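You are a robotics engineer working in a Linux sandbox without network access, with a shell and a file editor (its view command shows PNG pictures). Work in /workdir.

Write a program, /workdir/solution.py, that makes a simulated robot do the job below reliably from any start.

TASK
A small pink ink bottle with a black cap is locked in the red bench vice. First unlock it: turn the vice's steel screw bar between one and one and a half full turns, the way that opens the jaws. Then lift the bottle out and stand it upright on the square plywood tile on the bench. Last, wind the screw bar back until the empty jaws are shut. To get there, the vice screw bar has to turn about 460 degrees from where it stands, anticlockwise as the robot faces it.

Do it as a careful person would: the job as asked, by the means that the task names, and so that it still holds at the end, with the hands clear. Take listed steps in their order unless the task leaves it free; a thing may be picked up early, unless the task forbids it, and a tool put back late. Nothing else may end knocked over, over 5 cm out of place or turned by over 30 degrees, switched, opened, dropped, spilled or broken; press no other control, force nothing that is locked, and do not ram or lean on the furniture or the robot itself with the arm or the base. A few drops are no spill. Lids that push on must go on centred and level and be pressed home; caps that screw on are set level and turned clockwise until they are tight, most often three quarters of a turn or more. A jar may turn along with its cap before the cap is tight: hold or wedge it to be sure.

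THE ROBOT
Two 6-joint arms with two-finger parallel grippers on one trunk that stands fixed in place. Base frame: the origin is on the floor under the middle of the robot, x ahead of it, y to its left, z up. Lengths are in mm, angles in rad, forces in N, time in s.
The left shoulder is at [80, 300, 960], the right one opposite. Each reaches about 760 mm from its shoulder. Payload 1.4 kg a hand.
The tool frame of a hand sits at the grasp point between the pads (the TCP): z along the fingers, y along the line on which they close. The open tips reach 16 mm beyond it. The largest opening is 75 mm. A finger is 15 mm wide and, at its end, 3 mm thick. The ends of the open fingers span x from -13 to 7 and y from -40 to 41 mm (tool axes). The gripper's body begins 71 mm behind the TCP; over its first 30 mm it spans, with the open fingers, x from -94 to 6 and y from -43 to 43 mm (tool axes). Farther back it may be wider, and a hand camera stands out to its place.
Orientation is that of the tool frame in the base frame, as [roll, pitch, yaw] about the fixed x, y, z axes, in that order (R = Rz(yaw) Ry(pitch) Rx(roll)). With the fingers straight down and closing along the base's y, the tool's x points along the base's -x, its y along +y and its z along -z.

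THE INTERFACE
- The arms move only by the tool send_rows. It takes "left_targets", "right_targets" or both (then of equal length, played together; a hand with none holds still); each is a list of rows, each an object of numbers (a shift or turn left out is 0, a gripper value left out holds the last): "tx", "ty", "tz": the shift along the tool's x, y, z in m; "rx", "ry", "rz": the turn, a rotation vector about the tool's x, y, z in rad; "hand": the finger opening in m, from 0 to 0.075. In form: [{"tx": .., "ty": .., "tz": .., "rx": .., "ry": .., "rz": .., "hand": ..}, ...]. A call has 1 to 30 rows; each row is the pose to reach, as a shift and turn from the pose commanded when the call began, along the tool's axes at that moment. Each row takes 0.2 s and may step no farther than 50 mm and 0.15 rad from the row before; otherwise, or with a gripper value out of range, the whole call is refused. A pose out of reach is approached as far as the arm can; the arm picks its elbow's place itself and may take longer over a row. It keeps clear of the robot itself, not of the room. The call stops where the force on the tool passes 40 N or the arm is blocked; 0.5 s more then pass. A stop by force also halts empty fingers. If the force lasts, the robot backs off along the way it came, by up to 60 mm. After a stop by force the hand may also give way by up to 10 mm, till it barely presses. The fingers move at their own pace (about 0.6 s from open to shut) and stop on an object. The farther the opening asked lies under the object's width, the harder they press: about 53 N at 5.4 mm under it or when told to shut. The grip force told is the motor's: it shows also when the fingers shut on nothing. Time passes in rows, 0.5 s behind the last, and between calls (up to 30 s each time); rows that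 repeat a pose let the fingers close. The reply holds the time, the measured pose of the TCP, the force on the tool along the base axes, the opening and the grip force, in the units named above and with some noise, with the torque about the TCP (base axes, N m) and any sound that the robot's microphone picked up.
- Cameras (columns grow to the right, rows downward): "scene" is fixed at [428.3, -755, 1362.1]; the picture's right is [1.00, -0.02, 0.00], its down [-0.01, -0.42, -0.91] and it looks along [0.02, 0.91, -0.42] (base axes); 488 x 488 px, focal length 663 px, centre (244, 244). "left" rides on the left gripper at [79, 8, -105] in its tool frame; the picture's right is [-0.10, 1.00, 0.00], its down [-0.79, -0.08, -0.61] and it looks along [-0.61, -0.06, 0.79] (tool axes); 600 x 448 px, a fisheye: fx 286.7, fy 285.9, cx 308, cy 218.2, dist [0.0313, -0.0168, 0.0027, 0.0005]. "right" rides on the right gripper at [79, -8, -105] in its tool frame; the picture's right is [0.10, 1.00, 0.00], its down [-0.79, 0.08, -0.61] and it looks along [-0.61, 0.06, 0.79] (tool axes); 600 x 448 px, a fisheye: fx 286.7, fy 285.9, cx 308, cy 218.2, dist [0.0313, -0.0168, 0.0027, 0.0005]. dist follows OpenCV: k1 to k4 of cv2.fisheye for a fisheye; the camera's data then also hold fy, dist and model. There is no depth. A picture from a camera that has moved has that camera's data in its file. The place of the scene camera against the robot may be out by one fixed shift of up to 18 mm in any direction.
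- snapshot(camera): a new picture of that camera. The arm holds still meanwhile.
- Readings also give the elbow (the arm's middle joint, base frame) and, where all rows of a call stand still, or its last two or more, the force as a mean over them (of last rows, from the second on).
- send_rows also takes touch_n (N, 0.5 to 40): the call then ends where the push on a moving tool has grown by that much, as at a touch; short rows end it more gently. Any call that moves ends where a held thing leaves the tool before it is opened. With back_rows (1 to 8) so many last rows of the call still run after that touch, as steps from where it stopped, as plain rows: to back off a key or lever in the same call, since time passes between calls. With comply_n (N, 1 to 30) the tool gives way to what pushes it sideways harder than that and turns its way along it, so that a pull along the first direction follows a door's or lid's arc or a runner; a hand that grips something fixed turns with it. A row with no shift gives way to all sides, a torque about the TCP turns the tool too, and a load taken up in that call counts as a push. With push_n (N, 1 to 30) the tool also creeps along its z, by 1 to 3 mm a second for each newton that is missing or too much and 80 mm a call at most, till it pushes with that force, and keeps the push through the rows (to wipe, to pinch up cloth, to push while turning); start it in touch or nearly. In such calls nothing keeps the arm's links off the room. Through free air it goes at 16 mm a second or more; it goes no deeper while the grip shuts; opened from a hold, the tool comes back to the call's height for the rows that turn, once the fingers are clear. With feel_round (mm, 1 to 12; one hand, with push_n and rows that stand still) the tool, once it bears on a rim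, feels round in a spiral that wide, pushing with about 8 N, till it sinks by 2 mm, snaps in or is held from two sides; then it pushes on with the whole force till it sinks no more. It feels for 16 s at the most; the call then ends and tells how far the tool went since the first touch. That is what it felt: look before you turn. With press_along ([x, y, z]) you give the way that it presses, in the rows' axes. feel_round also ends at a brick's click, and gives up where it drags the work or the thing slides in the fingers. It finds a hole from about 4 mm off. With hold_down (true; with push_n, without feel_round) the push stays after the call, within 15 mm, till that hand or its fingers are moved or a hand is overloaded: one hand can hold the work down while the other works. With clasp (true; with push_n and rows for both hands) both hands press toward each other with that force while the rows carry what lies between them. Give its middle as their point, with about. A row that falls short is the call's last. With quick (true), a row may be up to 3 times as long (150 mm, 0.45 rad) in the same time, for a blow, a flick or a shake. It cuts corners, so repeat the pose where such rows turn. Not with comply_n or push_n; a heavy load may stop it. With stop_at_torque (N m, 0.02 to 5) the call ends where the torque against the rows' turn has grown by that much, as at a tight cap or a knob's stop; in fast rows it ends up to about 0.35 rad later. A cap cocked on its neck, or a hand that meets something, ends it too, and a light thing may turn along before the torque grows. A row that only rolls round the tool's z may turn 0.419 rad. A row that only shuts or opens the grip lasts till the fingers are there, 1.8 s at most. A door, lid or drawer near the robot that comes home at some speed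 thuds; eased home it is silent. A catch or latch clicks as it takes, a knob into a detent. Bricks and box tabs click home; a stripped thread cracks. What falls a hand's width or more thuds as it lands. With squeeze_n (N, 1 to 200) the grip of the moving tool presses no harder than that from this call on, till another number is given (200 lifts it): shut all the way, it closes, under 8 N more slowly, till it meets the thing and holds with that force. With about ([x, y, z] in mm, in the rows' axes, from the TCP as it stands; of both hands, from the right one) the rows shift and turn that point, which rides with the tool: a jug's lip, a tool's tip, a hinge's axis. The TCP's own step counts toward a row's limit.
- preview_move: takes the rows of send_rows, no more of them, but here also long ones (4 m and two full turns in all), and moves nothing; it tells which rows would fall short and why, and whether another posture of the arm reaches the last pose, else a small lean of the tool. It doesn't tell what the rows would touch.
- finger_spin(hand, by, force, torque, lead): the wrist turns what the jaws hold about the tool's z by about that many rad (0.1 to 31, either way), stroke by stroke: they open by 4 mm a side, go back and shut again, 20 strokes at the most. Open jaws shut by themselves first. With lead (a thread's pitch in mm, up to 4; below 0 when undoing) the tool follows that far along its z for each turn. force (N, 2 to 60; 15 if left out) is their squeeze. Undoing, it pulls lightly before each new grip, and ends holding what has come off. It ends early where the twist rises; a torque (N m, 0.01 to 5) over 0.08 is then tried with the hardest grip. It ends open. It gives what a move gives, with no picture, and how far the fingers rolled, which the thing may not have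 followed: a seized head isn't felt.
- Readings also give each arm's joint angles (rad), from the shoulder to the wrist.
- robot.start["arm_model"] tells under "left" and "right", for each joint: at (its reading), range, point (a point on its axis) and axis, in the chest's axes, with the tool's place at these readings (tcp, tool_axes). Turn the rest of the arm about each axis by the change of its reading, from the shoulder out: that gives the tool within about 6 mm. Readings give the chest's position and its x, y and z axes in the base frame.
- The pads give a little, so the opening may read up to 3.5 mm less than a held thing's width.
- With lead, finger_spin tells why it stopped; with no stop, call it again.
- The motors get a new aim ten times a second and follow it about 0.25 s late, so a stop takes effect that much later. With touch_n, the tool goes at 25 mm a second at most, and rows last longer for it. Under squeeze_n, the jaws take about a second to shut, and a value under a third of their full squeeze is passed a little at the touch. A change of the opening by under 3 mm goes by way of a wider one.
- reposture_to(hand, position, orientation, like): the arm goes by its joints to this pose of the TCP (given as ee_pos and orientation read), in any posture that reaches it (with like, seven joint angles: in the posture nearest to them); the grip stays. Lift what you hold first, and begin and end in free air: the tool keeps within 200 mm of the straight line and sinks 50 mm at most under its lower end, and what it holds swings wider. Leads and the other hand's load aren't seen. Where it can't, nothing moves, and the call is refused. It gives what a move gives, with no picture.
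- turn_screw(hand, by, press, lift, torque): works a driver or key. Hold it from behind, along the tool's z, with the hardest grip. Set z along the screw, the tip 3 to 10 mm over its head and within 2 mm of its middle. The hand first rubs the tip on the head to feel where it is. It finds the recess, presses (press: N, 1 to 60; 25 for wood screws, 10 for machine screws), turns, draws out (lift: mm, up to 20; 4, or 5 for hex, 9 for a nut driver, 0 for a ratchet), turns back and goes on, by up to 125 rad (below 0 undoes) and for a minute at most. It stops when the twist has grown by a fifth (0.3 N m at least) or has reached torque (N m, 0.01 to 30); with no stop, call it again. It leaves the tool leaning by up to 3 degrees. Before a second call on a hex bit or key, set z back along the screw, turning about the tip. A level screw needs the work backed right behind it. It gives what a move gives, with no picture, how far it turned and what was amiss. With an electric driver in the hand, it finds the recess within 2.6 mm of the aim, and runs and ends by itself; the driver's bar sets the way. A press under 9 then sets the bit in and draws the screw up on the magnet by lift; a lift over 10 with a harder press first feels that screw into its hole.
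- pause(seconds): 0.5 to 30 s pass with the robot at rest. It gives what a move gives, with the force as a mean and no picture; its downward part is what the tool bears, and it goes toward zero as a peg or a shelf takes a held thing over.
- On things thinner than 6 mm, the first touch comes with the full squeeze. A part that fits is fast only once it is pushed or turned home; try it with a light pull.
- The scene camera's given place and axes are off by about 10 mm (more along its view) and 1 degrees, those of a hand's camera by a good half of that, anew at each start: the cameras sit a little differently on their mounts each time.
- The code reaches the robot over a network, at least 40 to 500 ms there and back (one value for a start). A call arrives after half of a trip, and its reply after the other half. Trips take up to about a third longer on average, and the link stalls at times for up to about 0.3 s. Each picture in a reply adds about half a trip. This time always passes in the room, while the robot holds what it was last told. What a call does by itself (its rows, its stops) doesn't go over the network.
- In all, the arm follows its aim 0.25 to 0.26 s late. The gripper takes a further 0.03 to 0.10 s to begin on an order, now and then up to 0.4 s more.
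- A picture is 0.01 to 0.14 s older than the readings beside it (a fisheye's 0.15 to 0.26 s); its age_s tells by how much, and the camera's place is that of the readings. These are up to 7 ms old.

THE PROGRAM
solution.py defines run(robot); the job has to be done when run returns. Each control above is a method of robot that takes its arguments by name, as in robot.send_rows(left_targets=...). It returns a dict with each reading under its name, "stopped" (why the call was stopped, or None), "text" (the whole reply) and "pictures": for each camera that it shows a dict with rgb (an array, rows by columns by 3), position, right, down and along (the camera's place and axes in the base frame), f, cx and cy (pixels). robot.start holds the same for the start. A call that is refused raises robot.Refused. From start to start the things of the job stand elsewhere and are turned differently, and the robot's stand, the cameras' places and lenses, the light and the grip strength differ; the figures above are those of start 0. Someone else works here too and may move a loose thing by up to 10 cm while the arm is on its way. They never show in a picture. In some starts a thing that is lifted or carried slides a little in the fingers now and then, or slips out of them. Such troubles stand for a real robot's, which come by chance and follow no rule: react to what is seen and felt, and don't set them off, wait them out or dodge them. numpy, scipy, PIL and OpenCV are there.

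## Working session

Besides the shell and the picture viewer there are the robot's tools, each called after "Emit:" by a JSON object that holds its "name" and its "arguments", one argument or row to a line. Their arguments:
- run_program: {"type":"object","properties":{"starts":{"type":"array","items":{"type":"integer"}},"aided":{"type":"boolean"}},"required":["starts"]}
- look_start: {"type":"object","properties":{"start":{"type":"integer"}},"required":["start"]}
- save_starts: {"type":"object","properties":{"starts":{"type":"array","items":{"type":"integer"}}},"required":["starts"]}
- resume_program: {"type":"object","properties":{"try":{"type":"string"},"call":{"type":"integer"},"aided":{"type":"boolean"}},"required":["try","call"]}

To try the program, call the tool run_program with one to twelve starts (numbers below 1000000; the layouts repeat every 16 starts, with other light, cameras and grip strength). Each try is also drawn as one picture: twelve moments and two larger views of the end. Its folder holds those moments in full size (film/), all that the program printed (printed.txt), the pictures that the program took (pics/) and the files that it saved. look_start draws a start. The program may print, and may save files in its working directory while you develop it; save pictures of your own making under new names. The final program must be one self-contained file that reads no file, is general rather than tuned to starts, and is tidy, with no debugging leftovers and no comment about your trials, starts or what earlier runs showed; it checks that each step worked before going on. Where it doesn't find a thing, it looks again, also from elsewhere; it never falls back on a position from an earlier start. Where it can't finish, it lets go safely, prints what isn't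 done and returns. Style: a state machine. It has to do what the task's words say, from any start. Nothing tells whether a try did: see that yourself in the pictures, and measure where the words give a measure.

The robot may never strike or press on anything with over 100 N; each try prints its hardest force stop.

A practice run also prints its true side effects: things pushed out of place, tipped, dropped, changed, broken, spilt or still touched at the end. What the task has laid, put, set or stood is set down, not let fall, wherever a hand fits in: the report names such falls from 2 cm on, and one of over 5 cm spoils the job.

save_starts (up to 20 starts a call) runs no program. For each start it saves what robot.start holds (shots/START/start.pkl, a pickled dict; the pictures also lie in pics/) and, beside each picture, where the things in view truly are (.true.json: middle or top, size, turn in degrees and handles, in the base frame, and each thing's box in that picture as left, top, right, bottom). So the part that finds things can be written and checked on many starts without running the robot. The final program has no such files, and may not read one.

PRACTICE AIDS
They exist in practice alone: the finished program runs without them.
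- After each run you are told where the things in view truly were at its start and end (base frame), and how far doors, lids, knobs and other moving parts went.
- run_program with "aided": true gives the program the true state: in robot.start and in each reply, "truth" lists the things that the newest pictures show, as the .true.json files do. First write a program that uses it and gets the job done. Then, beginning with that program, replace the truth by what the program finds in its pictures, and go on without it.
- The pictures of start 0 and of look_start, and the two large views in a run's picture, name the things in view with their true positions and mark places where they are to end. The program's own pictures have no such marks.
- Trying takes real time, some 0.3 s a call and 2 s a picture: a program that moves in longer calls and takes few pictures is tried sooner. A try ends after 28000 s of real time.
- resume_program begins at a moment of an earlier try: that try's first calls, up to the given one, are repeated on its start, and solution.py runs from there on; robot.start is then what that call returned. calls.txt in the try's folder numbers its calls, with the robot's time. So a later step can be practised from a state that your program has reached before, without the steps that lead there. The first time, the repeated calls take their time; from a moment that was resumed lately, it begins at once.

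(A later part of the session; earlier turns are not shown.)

```bash
cd /workdir && cat src/c_vision.py
```

```text
# ---------------------------------------------------------------- seeing

class View:
    """A picture with its lens, its camera's pose and a mask of the pixels that can be used."""

    def __init__(self, picture):
        self.rgb = cv2.GaussianBlur(np.asarray(picture["rgb"], np.float32), (0, 0), 0.7)
        self.focal = np.array([picture["f"], picture.get("fy", picture["f"])])
        self.centre = np.array([picture["cx"], picture["cy"]]) - 0.5
        self.fisheye = picture.get("dist")
        axes = np.array([picture["right"], picture["down"], picture["along"]]).T
        self.pose = frame(Rotation.from_matrix(axes).as_matrix(), picture["position"])

        rows, columns = np.indices(self.rgb.shape[:2])
        self.free = np.zeros(rows.shape, np.float32)
        self.free[2:-2, 2:-2] = 1
        self.free[np.hypot(columns - self.centre[0], rows - self.centre[1])
                  > 1.05 * self.focal[0]] = 0

        red, green, blue = np.moveaxis(np.log(self.rgb + 10), 2, 0)
        self.redness = np.clip((red - green - 0.8 * np.abs(green - blue) - 0.1) / 0.5, 0, 1)
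        self.wood = ((green - blue > 0.15) & (red - green > -0.12) & (red - green < 0.6)
                     & (self.rgb[..., 0] > 60)).astype(np.float32)
        self.paleness = (red + green + 2 * blue) / 4
        self.pinkness = np.clip(np.minimum(red - green - 0.2, 1.5 * (blue - green) - 0.1) * 4, 0, 1)
        self.darkness = np.clip((75 - self.rgb.max(2)) / 35, 0, 1)

    def _bend(self, angle):
        if self.fisheye is None:
            return np.tan(np.minimum(angle, 1.5))
        return angle * np.polyval([*self.fisheye[::-1], 1], angle ** 2)

    def project(self, points):
        local = place(inverse(self.pose), points)
        radius = np.hypot(local[..., 0], local[..., 1]) + 1e-9
        scale = self._bend(np.arctan2(radius, local[..., 2])) / radius
        return self.centre + self.focal * local[..., :2] * scale[..., None]

    def rays(self, pixels):
        flat = (pixels - self.centre) / self.focal
        radius = np.linalg.norm(flat, axis=-1, keepdims=True) + 1e-9
        angle = np.arctan(radius)
        if self.fisheye is not None:
            for _ in range(6):
                angle = angle + radius - self._bend(angle)
        local = np.concatenate([flat * np.sin(angle) / radius, np.cos(angle)], axis=-1)
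        return local @ self.pose[:3, :3].T

    def on_level(self, pixel, height):
        """Where the pixel's ray comes down to that height, or None."""
        ray, origin = self.rays(pixel), self.pose[:3, 3]
        reach = (height - origin[2]) / (ray[2] + 1e-12)
        return origin + reach * ray if 0 < reach < 3000 else None

    def hide(self, corners, margin):
        """Mark the convex body with these corners as being in the way."""
        pairs = (corners[:, None] + corners[None]).reshape(-1, 3) / 2
        hull = cv2.convexHull(self.project(pairs).round().astype(np.int32))
        cv2.fillConvexPoly(self.free, hull, 0)
        cv2.polylines(self.free, [hull], True, 0, 2 * margin)


def sample(image, pixels):
    grid = np.asarray(pixels, np.float32).reshape(len(pixels), -1, 2)
    values = cv2.remap(image, grid, None, cv2.INTER_LINEAR)
    return values.reshape(np.shape(pixels)[:-1] + image.shape[2:])


def blobs(mask, least_area):
    """Middles of the mask's patches, the largest first."""
    _, _, stats, middles = cv2.connectedComponentsWithStats(mask.astype(np.uint8))
    areas = stats[1:, cv2.CC_STAT_AREA]
    return [middles[1 + i] for i in np.argsort(-areas) if areas[i] >= least_area]


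Outline = namedtuple("Outline", "points normals slides")
Fit = namedtuple("Fit", "pose gap covariance matched share")
Found = namedtuple("Found", "pose score")
BOTTLE_SEEN, TILE_SEEN = 0.33, 0.55     # the least scores at which they count as found


def edge_normals(view, points, tangents):
    along = view.project(points + 0.5 * tangents) - view.project(points)
    return unit(np.c_[along[:, 1], -along[:, 0]])


def outline(view, solids, pose, colours):
    """The visible points where these colours end, with the outward normals in the picture."""
    points = place(pose, np.vstack([s.points for s in solids]))
    tangents = np.vstack([s.tangents for s in solids]) @ pose[:3, :3].T
    slides = np.concatenate([np.full(len(s.points), s.slides) for s in solids])
    pixels, normals = view.project(points), edge_normals(view, points, tangents)
    eye = place(inverse(pose), view.pose[:3, 3])
    sight = (points - view.pose[:3, 3]) @ pose[:3, :3]
    keep = np.flatnonzero((cast(solids, eye, unit(sight))[0] > np.linalg.norm(sight, axis=1) - 0.5)
                          & (sample(view.free, pixels) > 0.99))

    def covered(offset):
        rays = view.rays(pixels[keep] + offset * normals[keep]) @ pose[:3, :3]
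        return np.isin(cast(solids, eye, rays)[1], colours)

    normals[keep[covered(0.15)]] *= -1
    for offset in (0.15, -0.15, 2.5, -2.5):
        keep = keep[covered(offset) == (offset < 0)]
    return Outline(points[keep], normals[keep], slides[keep])


def nearest_edges(view, inside, pixels, normals, reach):
    """Offsets along the normals at which the map `inside` falls, and whether it does."""
    steps = np.arange(-reach - 4, reach + 4.1, 0.5)
    line = pixels[:, None] + steps[:, None] * normals[:, None]
    fall = cv2.filter2D(sample(inside, line), -1, np.r_[np.ones(6), 0, -np.ones(6)][None] / 6)
    fall *= (np.abs(steps) <= reach) * sample(view.free, line)
    best = np.clip((fall * np.exp(-0.5 * (steps / reach) ** 2)).argmax(1), 5, len(steps) - 6)
    each = np.arange(len(best))
    colours = sample(view.rgb, line)
    contrast = colours[each, best + 5] - colours[each, best - 5]
    slope = np.gradient((colours * contrast[:, None]).sum(2), axis=1)
    slope *= np.abs(steps - steps[best, None]) <= 2
    weights = np.maximum(slope - slope.max(1, keepdims=True) / 2, 0) + 1e-9
    return weights @ steps / weights.sum(1), fall[each, best] > 0.3


def fit_outline(view, inside, outline_at, pose, gap, pivot, spread, reaches):
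    """Move a model until its outline lies on the picture's edges.

    outline_at(pose, gap) gives the outline. spread is how far the model may be expected to
    shift (3 values), to turn about the pivot (3) and to change its gap (1).
    """
    start, start_gap, change = shifted(pose, -pivot), gap, np.zeros(7)
    stiffness = np.diag(1 / np.square(spread))
    for reach in reaches:
        points, normals, slides = outline_at(pose, gap)
        if len(points) < 20:
            return Fit(pose, gap, np.diag(np.square(spread)), 0, 0.0)
        pixels = view.project(points)
        offsets, found = nearest_edges(view, inside, pixels, normals, reach)
        slope = np.stack([((view.project(points + 0.1 * axis) - pixels) * normals).sum(1) / 0.1
                          for axis in np.eye(3)], axis=1)
        jacobian = np.c_[slope, np.cross(points - pivot - change[:3], slope),
                         -(slope @ pose[:3, 0]) * slides]
        step = np.zeros(7)
        for tolerance in np.geomspace(reach, reach / 4, 6):
            misses = offsets - jacobian @ step
            weights = found / (1 + (misses / tolerance) ** 2) / (1 + tolerance) ** 2
            information = jacobian.T @ (weights[:, None] * jacobian) + stiffness
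            step = np.linalg.solve(information,
                                   jacobian.T @ (weights * offsets) - stiffness @ change)
        change += step
        pose = frame(rotation(change[3:6]), pivot + change[:3]) @ start
        gap = start_gap + change[6]
    matched = found & (np.abs(offsets - jacobian @ step) < 1.2)
    return Fit(pose, gap, np.linalg.inv(information), int(matched.sum()), matched.mean())


def best_swing(view, inside, edge, span):
    """The turn about the camera that best lays an outline on the map, and its score."""
    if len(edge.points) < 20:
        return np.eye(4), 0.0
    pixels, normals = view.project(edge.points[::2]), edge.normals[::2]
    shifts = np.array(list(itertools.product(np.arange(-span, span + 1, 3.0), repeat=2)))
    soft, moved = cv2.GaussianBlur(inside, (0, 0), 2), pixels + shifts[:, None]
    scores = (sample(soft, moved - 4 * normals) - sample(soft, moved + 4 * normals)).mean(1)
    middle = pixels.mean(0)
    turn = rotation(np.cross(view.rays(middle), view.rays(middle + shifts[scores.argmax()])))
    return frame(turn, view.pose[:3, 3] - turn @ view.pose[:3, 3]), scores.max()


def find_mount(views, opening):
    """The camera's true pose in the tool frame, from the fingers' outline, or None.

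    The views' poses are the camera's nominal one in the tool frame.
    """
    points, tangents = [], []
    for side in (1, -1):
        corners = finger(FINGER_OUTLINE, side, opening)
        for start, end, count in zip(corners, corners[1:], (20, 4, 4, 10, 16)):
            margin = 1.2 * unit(end - start)
            points.append(np.linspace(start + margin, end - margin, count))
            tangents.append(np.tile(side * unit(end - start), (count, 1)))
    points = np.vstack(points)
    nominal = views[0].pose
    normals = edge_normals(views[0], points, np.vstack(tangents))

    across, along = np.arange(-14, 14.1, 1.0), np.arange(-24, 24.1, 2.0)
    shifts = np.array(list(itertools.product(across, across, along))) @ nominal[:3, :3].T
    pixels, scores = views[0].project(points + shifts[:, None]), 0
    shades = [-4 * np.log(view.rgb.max(2) + 10) for view in views]
    for shade in shades:
        fall = sample(shade, pixels - 2.5 * normals) - sample(shade, pixels + 2.5 * normals)
        scores = scores + np.clip(fall, -0.2, 1.2).mean(1)
    guess = frame(np.eye(3), shifts[scores.argmax()])
    fits = [fit_outline(view, shade, lambda pose, _: Outline(place(pose, points), normals, 0),
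                        guess, 0, nominal[:3, 3], [8] * 3 + [0.35 * DEG] * 3 + [1], (4, 3, 2))
            for view, shade in zip(views, shades)]
    twists = [twist_between(guess, fit.pose) for fit in fits
              if fit.share > max(0.7, max(f.share for f in fits) - 0.08)]
    return inverse(nudged(guess, np.mean(twists, axis=0))) @ nominal if twists else None


def fit_vice(view, pose, gap, bar_angle, gap_spread, rough):
    """Fit the vice near a pose; rough says that the camera may be off by several degrees."""
    def red_outline(pose, gap):
        return outline(view, vice_solids(max(gap, 0), bar_angle), pose, [RED])

    reaches = (10, 6, 4, 3, 2)
    if rough:
        pose = best_swing(view, view.redness, red_outline(pose, gap), 60)[0] @ pose
        reaches = (16, 12) + reaches
    spread = [20] * 3 + [4 * DEG] * 3 + [gap_spread]
    return fit_outline(view, view.redness, red_outline, pose, gap, view.pose[:3, 3], spread,
                       reaches)


def find_vice(view):
    """Search a whole picture for the vice, which has its bar toward the robot."""
    solids, guesses = vice_solids(CLAMPED_GAP, 0), []
    patches = cv2.morphologyEx((view.redness > 0.5).astype(np.uint8), cv2.MORPH_CLOSE,
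                               np.ones((9, 9), np.uint8))
    for pixel in blobs(patches, 150)[:8]:
        point = view.on_level(pixel, BENCH_HEIGHT + SLIDE_TOP)
        if point is None or np.hypot(*point[:2]) > 1200:
            continue
        for yaw in bearing(point) + np.arange(-90, 91, 12) * DEG:
            pose = frame(rotation(yaw * UP), point - SLIDE_TOP * UP)
            swing, score = best_swing(view, view.redness, outline(view, solids, pose, [RED]), 60)
            foot = view.on_level(view.project((swing @ pose)[:3, 3]), BENCH_HEIGHT)
            if foot is not None:
                guesses.append((score, frame(pose[:3, :3], foot)))
    guesses.sort(key=lambda guess: -guess[0])
    fits = [fit_vice(view, pose, CLAMPED_GAP, 0, 1, True) for _, pose in guesses[:4]]
    fits = [fit for fit in fits if fit.matched > 120 and fit.share > 0.5
            and fit.pose[2, 2] > np.cos(12 * DEG)]
    return max(fits, key=lambda fit: fit.matched, default=None)


def find_bar_angle(view, vice, gap):
    """The screw bar's angle, up to half turns, or None: a grey strip between two edges."""
    hub, radii = bar_middle(gap), np.r_[-72:-21:2.0, 22:73:2.0]
    logs = np.log(view.rgb + 10)
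    tint = logs.max(2) - logs.min(2)
    angles, scores = np.arange(0, 180, 1.5) * DEG, []
    for angle in angles:
        axis = vice[:3, :3] @ bar_direction(angle)
        middle = place(vice, hub) + np.outer(radii, axis)
        across = unit(np.cross(axis, middle[0] - view.pose[:3, 3]))
        offsets = BAR_RADIUS * np.array([-1.6, -0.55, 0, 0.55, 1.6])
        pixels = view.project(middle[:, None] + np.outer(offsets, across))
        colours, tints = sample(logs, pixels), sample(tint, pixels)
        edges = np.linalg.norm(colours[:, [0, 4]] - colours[:, [1, 3]], axis=2).min(1)
        greyer = tints[:, [0, 4]].min(1) - tints[:, 1:4].min(1)
        votes = np.clip(edges / 0.25, 0, 1) + 2 * np.clip(greyer / 0.2, -1, 1)
        seen = sample(view.free, pixels).min(1)
        scores.append(votes @ seen / 3 / max(seen.sum(), len(radii) / 2))
    scores = np.array(scores)
    best = angles[scores.argmax()]
    apart = wrapped(angles - best, np.pi)
    if scores.max() < max(0.4, scores[np.abs(apart) > 15 * DEG].max() + 0.1):
        return None
    return best + np.average(apart, weights=np.maximum(scores - scores.max() + 0.1, 0))


def bottle_pattern():
    """Points (across, toward the eye, up) on and round the bottle, with a weight for each
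    of pinkness, darkness and wood."""
    def contrast(these, those):
        return these / these.sum() - those / those.sum()

    shares = np.outer([-1, 1], [0.15, 0.45, 0.7, 0.85, 0.93, 1.05, 1.12, 1.25])
    height, across = np.reshape(np.meshgrid(np.arange(-5, BOTTLE_HEIGHT + 5, 2), shares), (2, -1))
    radius = np.interp(height, *BOTTLE_PROFILE.T)
    inside = (np.abs(across) < 1) & (height > 0) & (height < BOTTLE_HEIGHT)
    cap = height > CAP_FOOT
    pink = inside & ~cap & ((height < LABEL_FOOT) | (height > LABEL_TOP))
    beside_pink = ~pink & ((height < LABEL_FOOT + 6) | (height > LABEL_TOP - 6))
    points = np.c_[radius * across, radius * np.sqrt(np.maximum(1 - across ** 2, 0)), height]
    return points + BOTTLE_BASE, np.c_[0.6 * contrast(pink, beside_pink & (height < CAP_FOOT + 4)),
                                       0.25 * contrast(cap & inside, cap & ~inside),
                                       0.15 * contrast(~inside, inside)]


def fit_bottle(view, guesses, freedoms, lowest=-np.inf):
    """The bottle that matches the picture best near one of the guessed poses.

    freedoms are the twists by which a guess may be off. What lies under the height `lowest`
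    of the bottle's frame is hidden.
    """
    pattern, weights = bottle_pattern()
    pattern, weights = pattern[pattern[:, 2] > lowest], weights[pattern[:, 2] > lowest]
    maps = np.dstack([view.pinkness, view.darkness, view.wood]) * view.free[..., None]

    def scores(collars, axes):
        across = unit(np.cross(axes, view.pose[:3, 3] - collars))
        points = collars[:, None] + pattern @ np.stack([across, np.cross(across, axes), axes], 1)
        votes = (sample(maps, view.project(points)) * weights).sum((1, 2))
        return votes / np.maximum(weights, 0).sum()

    def refined(guess):
        random = np.random.default_rng(0)
        mean, covariance = np.zeros(len(freedoms)), np.eye(len(freedoms))
        for _ in range(8):
            trials = random.multivariate_normal(mean, covariance, 40 * len(freedoms))
            twists = trials @ freedoms
            axes = unit(guess[:3, 2] + np.cross(twists[:, 3:], guess[:3, 2]))
            values = scores(guess[:3, 3] + twists[:, :3], axes) - 0.003 * (trials ** 2).sum(1)
            best = trials[values >= np.percentile(values, 85)]
            covariance, mean = (best - mean).T @ (best - mean) / len(best), best.mean(0)
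        return Found(nudged(guess, mean @ freedoms), values.max())

    guesses = np.reshape(guesses, (-1, 4, 4))
    if len(guesses) > 4:
        guesses = guesses[np.argsort(-scores(guesses[:, :3, 3], guesses[:, :3, 2]))[:4]]
    return max(map(refined, guesses), key=lambda found: found.score, default=Found(None, 0.0))


def find_tile(view, around, span, allowed):
    """The best pale square of the tile's size near a point; allowed(points) says where."""
    cell = 2.25
    half = round(TILE_SIDE / 2 / cell)
    steps = np.arange(-span - TILE_SIDE, span + TILE_SIDE, cell)
    middle = np.r_[around[:2], BENCH_HEIGHT + TILE_HEIGHT]
    grid = np.stack([*np.meshgrid(steps, steps, indexing="ij"), np.zeros([len(steps)] * 2)], -1)
    best = Found(None, 0.0)
    for yaw in np.arange(0, 90, 3.75) * DEG:
        points = place(frame(rotation(yaw * UP), middle), grid)
        pixels = view.project(points)
        pale = sample(view.paleness, pixels)
        seen = cv2.erode(np.floor(sample(view.free, pixels) + 0.01), np.ones((5, 5), np.uint8))
        sides = []
        for axis, strip in ((0, (2 * half - 5, 1)), (1, (1, 2 * half - 5))):
            rise = np.roll(pale, -2, axis) - np.roll(pale, 2, axis)
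            votes = cv2.blur(np.clip(rise / 0.08, -1, 1) * seen, strip)
            votes /= np.maximum(cv2.blur(seen, strip), 0.4)
            for sign in (1, -1):
                near = cv2.dilate(sign * votes, np.ones((3, 3), np.uint8))
                sides.append(np.roll(0.7 * near + 0.3 * sign * votes, sign * half, axis))
        other = cv2.blur(seen * (1 - sample(view.wood, pixels)), (2 * half - 3, 2 * half - 3))
        scores = (np.mean(sides, axis=0) + np.min(sides, axis=0)) / 2 - 2 * other
        scores *= allowed(points)
        peak = np.unravel_index(scores.argmax(), scores.shape)
        if scores[peak] > best.score:
            best = Found(frame(rotation(yaw * UP), points[peak]), scores[peak])
    return best
```

```bash
cd /workdir && cat src/d_arm.py
```

```text
# ---------------------------------------------------------------- moving

class Trouble(Exception):
    """A step did not work."""


class Chain:
    """Kinematics of one arm, as its motors read."""

    def __init__(self, start, side):
        model, chest = start["arm_model"][side], np.array(start["chest position"])
        limits = np.array(model["range"])
        self.used = np.flatnonzero(limits[:, 1] > limits[:, 0])
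        self.low, self.high = limits[self.used].T
        self.rest = np.array(model["at"])[self.used]
        self.points = np.array(model["point"])[self.used] + chest
        self.axes = unit(np.array(model["axis"])[self.used])
        self.tool = frame(Rotation.from_matrix(np.array(model["tool_axes"]).T).as_matrix(),
                          model["tcp"] + chest)
        self.foot = self.points[0] * [1, 1, 0]
        upper_arm, forearm = unit(np.diff(self.points[1:4], axis=0))
        self.low[2] = self.rest[2] - np.arccos(upper_arm @ forearm) + 0.2  # elbow not straight

    def forward(self, joints):
        """The tool's pose and its Jacobian."""
        motion, axes, points = np.eye(4), [], []
        for axis, point, angle in zip(self.axes, self.points, joints - self.rest):
            axes.append(motion[:3, :3] @ axis)
            points.append(place(motion, point))
            turn = rotation(axis * angle)
            motion = motion @ frame(turn, point - turn @ point)
        pose = motion @ self.tool
        return pose, np.c_[np.cross(axes, pose[:3, 3] - points), axes].T

    def solve(self, pose, joints=None):
        """Joint angles that come nearest to a pose, and whether they reach it."""
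        if joints is None:
            swing = bearing(place(pose, [-44, 0, -166]) - self.foot) * self.axes[0, 2]
            joints = np.array([swing, 0.6, 1.6, 0, TURN / 4, 0])
        weights = np.array([1, 1, 1, 300, 300, 300.0])
        for _ in range(16):
            reached, jacobian = self.forward(joints)
            miss, jacobian = weights * twist_between(reached, pose), weights[:, None] * jacobian
            if np.linalg.norm(miss) < 0.3:
                return joints, True
            step = np.linalg.solve(jacobian.T @ jacobian + 50 * np.eye(6), jacobian.T @ miss)
            joints = np.clip(joints + step / max(1, 2 * np.abs(step).max()), self.low, self.high)
        return joints, False


class ArmErrors:
    """How far the hands truly lie from their readings: a Gaussian process fed by pictures.

    It has an offset for each joint, a shift of each arm and tool, an error of the vice's
    assumed pose that both arms share, and a remainder that changes with the posture.
    """

    JOINT_SPREAD = np.array([1, 1.3, 1.3, 3, 2, 3.5]) * DEG
    LOCAL_SPREAD = np.array([1.5, 1.5, 2, 0.25 * DEG, 0.25 * DEG, 0.25 * DEG])
    NOISE = np.array([0.4, 0.4, 0.4, 0.1 * DEG, 0.1 * DEG, 0.1 * DEG])

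    def __init__(self):
        self.sightings = []

    def _describe(self, chain, joints):
        pose, jacobian = chain.forward(joints)
        jacobian[:3] -= chain.forward(chain.rest)[1][:3]
        own = np.hstack([jacobian * self.JOINT_SPREAD, 3 * np.eye(6, 3),
                         np.kron(np.diag([2, 0.3 * DEG]), pose[:3, :3])])
        shared = np.c_[np.eye(6, 3) * [30, 30, 8],
                       3 * DEG * np.r_[np.cross(UP, pose[:3, 3]), UP]]
        return chain, joints, own, shared

    def _covariance(self, first, second):
        total = first[3] @ second[3].T
        if first[0] is second[0]:
            nearness = np.exp(-np.linalg.norm(first[1] - second[1]))
            total = total + first[2] @ second[2].T + nearness * np.diag(self.LOCAL_SPREAD ** 2)
        return total

    def learn(self, chain, joints, error, noise):
        self.sightings.append((self._describe(chain, joints), error, noise))
        gram = np.block([[self._covariance(a, b) + (a is b) * (noise + np.diag(self.NOISE ** 2))
                          for b, _, _ in self.sightings] for a, _, noise in self.sightings])
        self.weights = np.linalg.solve(gram, np.concatenate([s[1] for s in self.sightings]))

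    def predict(self, chain, joints):
        if not self.sightings:
            return np.zeros(6)
        here = self._describe(chain, joints)
        return np.hstack([self._covariance(here, s[0]) for s in self.sightings]) @ self.weights

    def knows(self, chain):
        return any(description[0] is chain for description, _, _ in self.sightings)


class Arm:
    """One arm and its camera. Poses given to it and told by it are true ones."""

    WIDE = 75.0
    STICTION = np.array([3, 10, 6, 4, 3, 2]) / 1000   # a joint trails its command by about this
    MOST_LEAD = np.array([15, 35, 30, 40, 30, 30]) / 1000

    def __init__(self, robot, side, errors):
        self.robot, self.side, self.errors = robot, side, errors
        self.chain = Chain(robot.start, side)
        self._read(robot.start)
        self.command = self.reading
        self.nominal_mount = inverse(self.reading) @ View(robot.start["pictures"][side]).pose
        self.mount = self.nominal_mount
        self.load = None    # the bottle's pose in the tool frame while it is held

    def _read(self, reply):
        def value(name):
            return np.array(reply[f"{self.side}_{name}"])

        self.reading = frame(Rotation.from_euler("xyz", value("orientation")).as_matrix(),
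                             value("ee_pos"))
        self.joints = value("joint angles")[self.chain.used]
        self.opening = float(value("finger_gap"))

    @property
    def pose(self):
        return nudged(self.reading, self.errors.predict(self.chain, self.joints))

    def bearing(self, point):
        return bearing(point - self.chain.foot)

    def distance(self, point):
        return np.hypot(*(point - self.chain.foot)[:2])

    def stance(self, yaw):
        """A pose drawn back and high, from which the arm can swing anywhere."""
        return frame(hand_axes(yaw, 58 * DEG),
                     self.chain.foot + 310 * heading(yaw) + (BENCH_HEIGHT + 230) * UP)

    def _posture(self, pose):
        """The tool's and the joints' readings with the tool truly at a pose, and its reach."""
        joints, reached = self.chain.solve(
            nudged(pose, -self.errors.predict(self.chain, self.joints)))
        for _ in range(2):
            reading = nudged(pose, -self.errors.predict(self.chain, joints))
            joints, reached = self.chain.solve(reading, joints)
        return reading, joints, reached

    def reaches(self, pose, margin=0.03):
        _, joints, reached = self._posture(pose)
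        return reached and np.minimum(joints - self.chain.low,
                                      self.chain.high - joints).min() > margin

    def sweep(self, start, end):
        """The poses that a swing passes through."""
        return [nudged(self.chain.forward(joints)[0], self.errors.predict(self.chain, joints))
                for joints in np.linspace(self._posture(start)[1], self._posture(end)[1], 20)]

    def _send(self, commands, opening=None):
        """Play commanded poses, one a row, and tell whether all of them were played."""
        for first in range(0, len(commands), 30):
            batch, rows = commands[first:first + 30], []
            for command in batch:
                change = twist_between(np.eye(4), inverse(self.command) @ command)
                values = np.r_[change[:3] / 1000, change[3:]].tolist()
                rows.append(dict(zip(("tx", "ty", "tz", "rx", "ry", "rz"), values)))
                if opening is not None:
                    rows[-1]["hand"] = opening / 1000
            reply = self.robot.send_rows(**{f"{self.side}_targets": rows})
            self._read(reply)
            if reply["stopped"] or any("out of reach" in name for name in reply):
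                self.command = self.reading
                return False
            self.command = batch[-1]
        return True

    def _glide(self, goals, step, opening=None):
        commands = [self.command]
        for goal in goals:
            start = commands[-1]
            twist = twist_between(start, goal)
            count = int(max(np.linalg.norm(twist[:3]), 270 * np.linalg.norm(twist[3:])) / step) + 1
            commands += [nudged(start, twist * (i + 1) / count) for i in range(count)]
        return self._send(commands[1:] + commands[-1:], opening)

    def move(self, *poses, step=20.0, opening=None):
        """Go through the poses in straight lines, step mm a row."""
        return self._glide([self._posture(pose)[0] for pose in poses], step, opening)

    def swing(self, pose, step=35.0):
        """Go to a pose by turning all joints evenly, for long ways through free air."""
        goal, joints, _ = self._posture(pose)
        count = int(np.abs(joints - self.joints).max() / 0.25) + 2
        passed = np.linspace(self.joints, joints, count)[1:-1]
        return self._glide([self.chain.forward(each)[0] for each in passed] + [goal], step)

    def roll(self, angle, step=0.35):
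        """Turn the hand about its fingers' axis, step rad a row; tell how far it went."""
        start, parts = self.reading, np.linspace(0, angle, int(abs(angle) / step) + 2)
        commands = [self.command @ frame(rotation(part * UP), 0) for part in parts[1:]]
        self._send(commands + commands[-1:])
        return angle + wrapped(bearing((inverse(start) @ self.reading)[:3, 0]) - angle)

    def settle(self, pose, tolerance=1.8):
        """Make up for what friction and sag leave between the tool and a pose close by."""
        goal = self._posture(pose)[0]
        for _ in range(3):
            miss = twist_between(self.reading, goal)
            if not tolerance < np.linalg.norm(miss[:3]) < 30:
                return
            jacobian = self.chain.forward(self.joints)[1]
            way = np.clip(np.linalg.solve(jacobian, miss) / 0.003, -1, 1)
            lead = np.linalg.solve(jacobian, twist_between(self.reading, self.command))
            lead += way * np.maximum(self.STICTION - np.sign(way) * lead, 0)
            self._glide([nudged(goal, jacobian @ np.clip(lead, -self.MOST_LEAD, self.MOST_LEAD))], 6)

    def grip(self, opening):
        self._send([self.command] * 4, opening)

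    def picture(self):
        """A new picture, its pose being the camera's in the tool frame."""
        view = View(self.robot.snapshot(camera=self.side)["pictures"][self.side])
        self.reading = view.pose @ inverse(self.nominal_mount)
        view.pose = self.mount
        return view

    def look(self):
        """A new picture, with the hand itself masked."""
        view = self.picture()
        for side in (1, -1):
            view.hide(finger(np.vstack([FINGER_OUTLINE, FINGER_ROOT]), side, self.opening), 5)
        width = max(45, self.opening / 2 + 28)
        view.hide(box_corners((-90, 7), (-width, width), (-100, -55)), 5)
        view.pose = self.pose @ self.mount
        return view

    def learn(self, camera, covariance):
        """Take in where the camera truly is; covariance is that of a twist about the camera."""
        tool = camera @ inverse(self.mount)
        lever = np.eye(6)
        lever[:3, 3:] = np.cross(np.eye(3), tool[:3, 3] - camera[:3, 3]).T
        self.errors.learn(self.chain, self.joints, twist_between(self.reading, tool),
                          lever @ covariance @ lever.T)
```

```bash
cd /workdir && cat src/e_bench.py; cat dev/wrap.py dev/build.sh dev/noshut.py
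```

```text
# ---------------------------------------------------------------- planning

HUB_GRIP = np.array([0.0, 0.0, 9.0])        # where the bar's middle is to lie in the tool frame
COLLAR_GRIP = np.array([3.0, 0.0, 4.5])     # where the collar's middle is to lie
CARRY_HEIGHT = 30.0                         # of the bottle's base over where it is to stand

Grasp = namedtuple("Grasp", "pose lifted load")
Stand = namedtuple("Stand", "pose short cost")


def holding(axes, grip, point):
    """The tool's pose with these axes that brings its point `grip` to a point."""
    return frame(axes, point - axes @ grip)


def backed(pose, back, up=0.0):
    return shifted(pose, up * UP - back * pose[:3, 2])


class Bench:
    """What is known of the things on the bench, and the hand poses that follow from it."""

    def __init__(self, vice):
        self.vice = vice
        self.bar_angle = self.turned = 0.0
        self.bottle = self.tile = None
        self.turn_bar(0.0)

    def turn_bar(self, angle):
        """Note that the bar went anticlockwise by that much."""
        self.bar_angle += angle
        self.turned += angle
        self.gap = max(CLAMPED_GAP + SCREW_LEAD * self.turned / TURN, 0.0)
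        self.solids = vice_solids(self.gap, self.bar_angle)

    def local(self, points):
        return place(inverse(self.vice), points)

    def on_top(self, points, margin):
        """Whether the points lie over the bench, that far from its edge and from the vice."""
        x, y, _ = np.moveaxis(self.local(points), -1, 0)
        return (x > BENCH_EDGE + margin) & ((x > 120 + margin) | (np.abs(y) > 85 + margin))

    @property
    def between_jaws(self):
        """Where a bottle stands that has ridden with the moving jaw."""
        return frame(np.eye(3), place(self.vice, [CLAMPED_GAP / 2 - self.gap, 0, SLIDE_TOP])
                     - BOTTLE_BASE)

    @property
    def bottle_in_vice(self):
        return self.local(self.bottle[:3, 3])[2] > SLIDE_TOP + COLLAR_HEIGHT - 25

    @property
    def bottle_stands(self):
        return self.bottle[2, 2] > np.cos(25 * DEG)

    def clearance(self, poses, points, bottle=None):
        """How near the tool's points come to the vice, the bench or a bottle in these poses."""
        points = np.vstack([place(pose, points) for pose in poses])
        least = distance_to(self.solids + [BENCH_TOP], self.local(points)).min()
        if bottle is None:
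            return least
        return min(least, distance_to([BOTTLE_BODY, BOTTLE_CAP],
                                      place(inverse(bottle), points)).min())

    def route(self, arm, goal):
        """The poses through which an empty hand swings to a goal without touching anything."""
        def clearance(poses):
            return self.clearance(poses, points, self.bottle)

        start, points = arm.pose, np.vstack([HAND_POINTS, finger_points(arm.opening)])
        leave, arrive = (arm.stance(arm.bearing(pose[:3, 3])) for pose in (start, goal))
        needed = min(clearance([start, goal]), 45) - 4
        for route in ([goal], [arrive, goal], [leave, goal]):
            if all(clearance(arm.sweep(*leg)) > needed for leg in zip([start] + route, route)):
                return route
        return [leave, arrive, goal]

    @staticmethod
    def vantage(arm, target, height):
        """A pose from which the hand's camera looks down on a target from that height."""
        yaw = arm.bearing(target)
        for back in np.arange(210, arm.distance(target) - 120, 25):
            pose = holding(hand_axes(yaw, np.arctan2(height, back) + 20 * DEG), arm.mount[:3, 3],
                           target - back * heading(yaw) + height * UP)
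            if arm.reaches(pose, 0.1):
                return pose
        return arm.stance(yaw)

    def at_hub(self, arm, rolls, back=0.0):
        """The pose at the hub with the first of these rolls, as level as all allow, or None."""
        hub = place(self.vice, bar_middle(self.gap))
        for pitch in np.arange(0, 27, 2) * DEG:
            poses = [backed(holding(self.vice[:3, :3] @ hand_axes(0, pitch, roll), HUB_GRIP, hub),
                            back) for roll in rolls]
            if all(map(arm.reaches, poses)):
                return poses[0]
        return None

    def grasp(self, arm):
        """How the arm can take the bottle by its collar, the camera toward the base, or None."""
        toward = heading(arm.bearing(self.bottle[:3, 3]))
        if self.bottle_stands:
            rise = JAW_TOP - SLIDE_TOP + 18 if self.bottle_in_vice else CARRY_HEIGHT
            lift, span = rise * UP, 40
        else:
            lift, span, toward = 90 * UP - 80 * toward, 80, -UP
        straight = bearing(toward @ self.bottle[:3, :3])
        for pitch, yaw in itertools.product((25, 21, 17, 31, 38, 46),
                                            sorted(range(-span, span + 1, 10), key=abs)):
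            in_hand = holding(hand_axes(straight + yaw * DEG, pitch * DEG), COLLAR_GRIP, 0)
            pose = self.bottle @ in_hand
            if (self.clearance([pose, backed(pose, 30, 8)], HAND_POINTS) > 6
                    and self.clearance([pose], finger_points(30)) > -3
                    and arm.reaches(pose) and arm.reaches(shifted(pose, lift))):
                return Grasp(pose, shifted(pose, lift), inverse(in_hand))
        return None

    def stand(self, arm, load, spot):
        """How the arm can stand its load on a spot, or None.

        At the end of its reach it lets the bottle lean a little, far less than would topple
        it, and then stops short of the spot.
        """
        yaw, up = arm.bearing(spot), load[:3, 2]
        across = unit(np.cross(up, UP))
        upright = np.array([np.cross(across, up), across, up])
        choices = itertools.product(range(0, 31, 3), (0, 4, 8, 11, -4, -8, -11))
        for cost, short, lean in sorted((short + 0.7 * abs(lean), short, lean)
                                        for short, lean in choices):
            axes = rotation(yaw * UP) @ rotation([0, -lean * DEG, 0]) @ upright
            base = spot - short * heading(yaw) + BOTTLE_RADIUS * abs(lean) * DEG * UP
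            pose = holding(axes, place(load, BOTTLE_BASE), base)
            if self.clearance([pose], HAND_POINTS) > 4 and arm.reaches(pose):
                return Stand(pose, short, cost)
        return None

    @staticmethod
    def within_reach(arm, pose):
        """The pose, or failing that one that is flatter and nearer to the arm."""
        toward = heading(arm.bearing(pose[:3, 3]))
        for _ in range(40):
            if arm.reaches(pose):
                break
            flatten = 1.5 * DEG if pose[2, 2] < -np.sin(14 * DEG) else 0
            pose = nudged(pose, np.r_[-3 * toward, flatten * np.cross(toward, UP)])
        return pose

    def way_down(self, arm, low):
        """On the way to a low pose, the first place clear of the vice: high and low there."""
        points = np.vstack([HAND_POINTS, finger_points(arm.opening),
                            place(arm.load, BOTTLE_BODY.corners)])
        start, end, here = arm.pose[:3, 3], low[:3, 3], low
        for point in np.linspace(end, np.r_[start[:2], end[2]], 25):
            pose = nudged(low, np.r_[point - end, (arm.bearing(point) - arm.bearing(end)) * UP])
            column = np.vstack([place(pose, points) + rise * UP for rise in (0, 30, 60)])
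            if distance_to(self.solids, self.local(column)).min() < 35:
                break
            here = pose
        high = shifted(here, max(start[2] - end[2], 0) * UP)
        return self.within_reach(arm, high), self.within_reach(arm, here)

    def free_spots(self, view):
        """Points of the bench top that the view shows to be bare wood all round."""
        spots = place(self.vice, box_corners(np.arange(40, 200, 12) + BENCH_EDGE,
                                             np.arange(-600, 600, 15), [0]))
        pixels = view.project(spots[:, None] + box_corners(*[np.arange(-24, 25, 8)] * 2, [0]))
        bare = sample(view.wood * view.free, pixels).mean(1) > 0.97
        apart = np.linalg.norm(spots - self.tile[:3, 3], axis=1) > TILE_SIDE + 10
        return spots[bare & apart & self.on_top(spots, 39) & (np.abs(self.local(spots)[:, 1]) > 150)]

    def see_tile(self, view, around, span):
        for solid in self.solids:
            view.hide(place(self.vice, solid.corners), 2)
        return find_tile(view, around, span, lambda points: self.on_top(points, 15))

    def see_bottle_in_vice(self, view):
        freedoms = np.c_[self.vice[:3, :3].T * [[2], [12], [1.5]], np.zeros((3, 3))]
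        return fit_bottle(view, self.between_jaws, freedoms, lowest=-14)

    def see_bottle(self, view):
        """Search a view for the bottle: in the vice, or standing or lying on the bench."""
        standing, lying = [], []
        for pixel, band in itertools.product(blobs(view.pinkness * view.free > 0.5, 6)[:10],
                                             (LABEL_FOOT / 2, LABEL_TOP + 5)):
            tipped = [rotation(yaw * UP) @ rotation([0, TURN / 4, 0])
                      for yaw in np.arange(24) * TURN / 24]
            for guesses, height, turns in ((standing, band, [np.eye(3)]),
                                           (lying, BOTTLE_RADIUS, tipped)):
                point = view.on_level(pixel, BENCH_HEIGHT + height)
                if point is not None and self.on_top(point, -20) and np.hypot(*point[:2]) < 1100:
                    guesses += [holding(axes, BOTTLE_BASE + band * UP, point) for axes in turns]
        freedoms = np.diag([12, 12, 4, 0, 0, 10 * DEG])
        found = max(fit_bottle(view, standing, freedoms[:3]),
                    fit_bottle(view, lying, freedoms[[0, 1, 2, 5]]), key=lambda each: each.score)
        return found if found.score > BOTTLE_SEEN else self.see_bottle_in_vice(view)




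# ---- development only: record every call
import pickle as _pickle, time as _time
class _Recorder:
    def __init__(self, robot):
        self._robot = robot; self.start = self.last = robot.start; self.Refused = robot.Refused
        self.log = [('start', {}, robot.start)]
    def __getattr__(self, name):
        def call(**k):
            r = getattr(self._robot, name)(**k); self.log.append((name, k, r))
            if 'time_s' in r: self.last = r
            odd = {a: b for a, b in r.items() if not a.startswith(('left_', 'right_', 'chest', 'stops so')) and 'allow a turn' not in a and a not in ('text', 'truth', 'pictures', 'time_s', 'taken') and b}
            if odd: print(f'  !![{len(self.log) - 1}]', str(odd)[:220])
            elif name == 'snapshot': print(f'  [{len(self.log) - 1}{k["camera"][0]}]', *[(t['name'][-6:], t['centre'], t.get('tilt')) for t in r.get('truth', []) if t['name'][-4:] in ('tile', 'ttle')])
            return r
        return call
def _spy(owner, name, show):
    f = owner[name] if isinstance(owner, dict) else getattr(owner, name)
    def g(*a, **k):
        r = f(*a, **k); t = show(r, *a)
        if t: print('     ', name, *t)
        return r
    g.__name__ = name
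    owner.update({name: g}) if isinstance(owner, dict) else setattr(owner, name, g)
def _state(name):
    f = getattr(Job, name)
    def g(self):
        print('==', name, 't', self.robot.last['time_s'], 'cpu', round(_time.process_time()), self.bench and ('turned', round(self.bench.turned / DEG)), self.arm and self.arm.side)
        return f(self)
    g.__name__ = name; setattr(Job, name, g)
_D = np.array([1, 1, 1, DEG, DEG, DEG])
def _P(p): return None if p is None else (p[:3, 3].round(1).tolist(), 'yaw', round(bearing(p[:3, 2]) / DEG), 'pitch', round(-np.arcsin(np.clip(p[2, 2], -1, 1)) / DEG, 1).item())
def _L(B): return None if B is None else (B[:3, 3].round(1).tolist(), 'pitch', round(np.arctan2(-B[2, 2], -B[0, 2]) / DEG), 'roll', round(B[1, 2] / DEG))
for _n in 'find_vice survey unlock check_unlocked find_bottle find_tile plan pick lift carry aim set_down check_placed shut check_shut finish'.split():
    if hasattr(Job, _n): _state(_n)
_spy(globals(), 'fit_vice', lambda r, v, pose, *a: (r.matched, round(r.share, 2), 'gap', round(r.gap, 1), (twist_between(v.pose, pose @ inverse(r.pose) @ v.pose) / _D).round(1)))
_spy(globals(), 'find_tile', lambda r, *a: (round(float(r.score), 2), r.pose is not None and r.pose[:3, 3].round()))
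_spy(Bench, 'see_bottle', lambda r, *a: (round(float(r.score), 2), _P(r.pose)))
_spy(Bench, 'grasp', lambda r, b, arm, *a: (arm.side, r and _P(r.pose)))
_spy(Bench, 'stand', lambda r, b, arm, *a: (arm.side, r and (_P(r.pose), r.short, r.cost)))
_spy(Job, 'bar_surprise', lambda r, *a: (r and round(r / DEG),))
_spy(Job, 'still_held', lambda r, j: (j.arm.opening, _L(j.arm.load)))
_spy(Arm, 'settle', lambda r, a, pose, *_: ((twist_between(pose, a.pose) / _D).round(1), 'z', a.pose[2, 3].round(1)))
_spy(Arm, 'grip', lambda r, a, o: o == 0 and (a.opening, _P(a.pose)))
_spy(Arm, 'roll', lambda r, a, t, *_: a.opening < 40 and (round(t / DEG), round(r / DEG), a.opening, a.robot.last[a.side + '_moment']))
_run = run
def run(robot):
    np.set_printoptions(suppress=True, linewidth=200, precision=2)
    r = _Recorder(robot)
    try: _run(r)
    finally:
        if not hasattr(type(robot), 'replay'): _pickle.dump(r.log, open('log.pkl', 'wb')); print(' ' * 3000)
cd /workdir; cat src/[a-z]_*.py > solution.py; [ "$1" = final ] || cat dev/wrap.py $2 >> solution.py; python3 -m py_compile solution.py
Job.shut = lambda self: None
```

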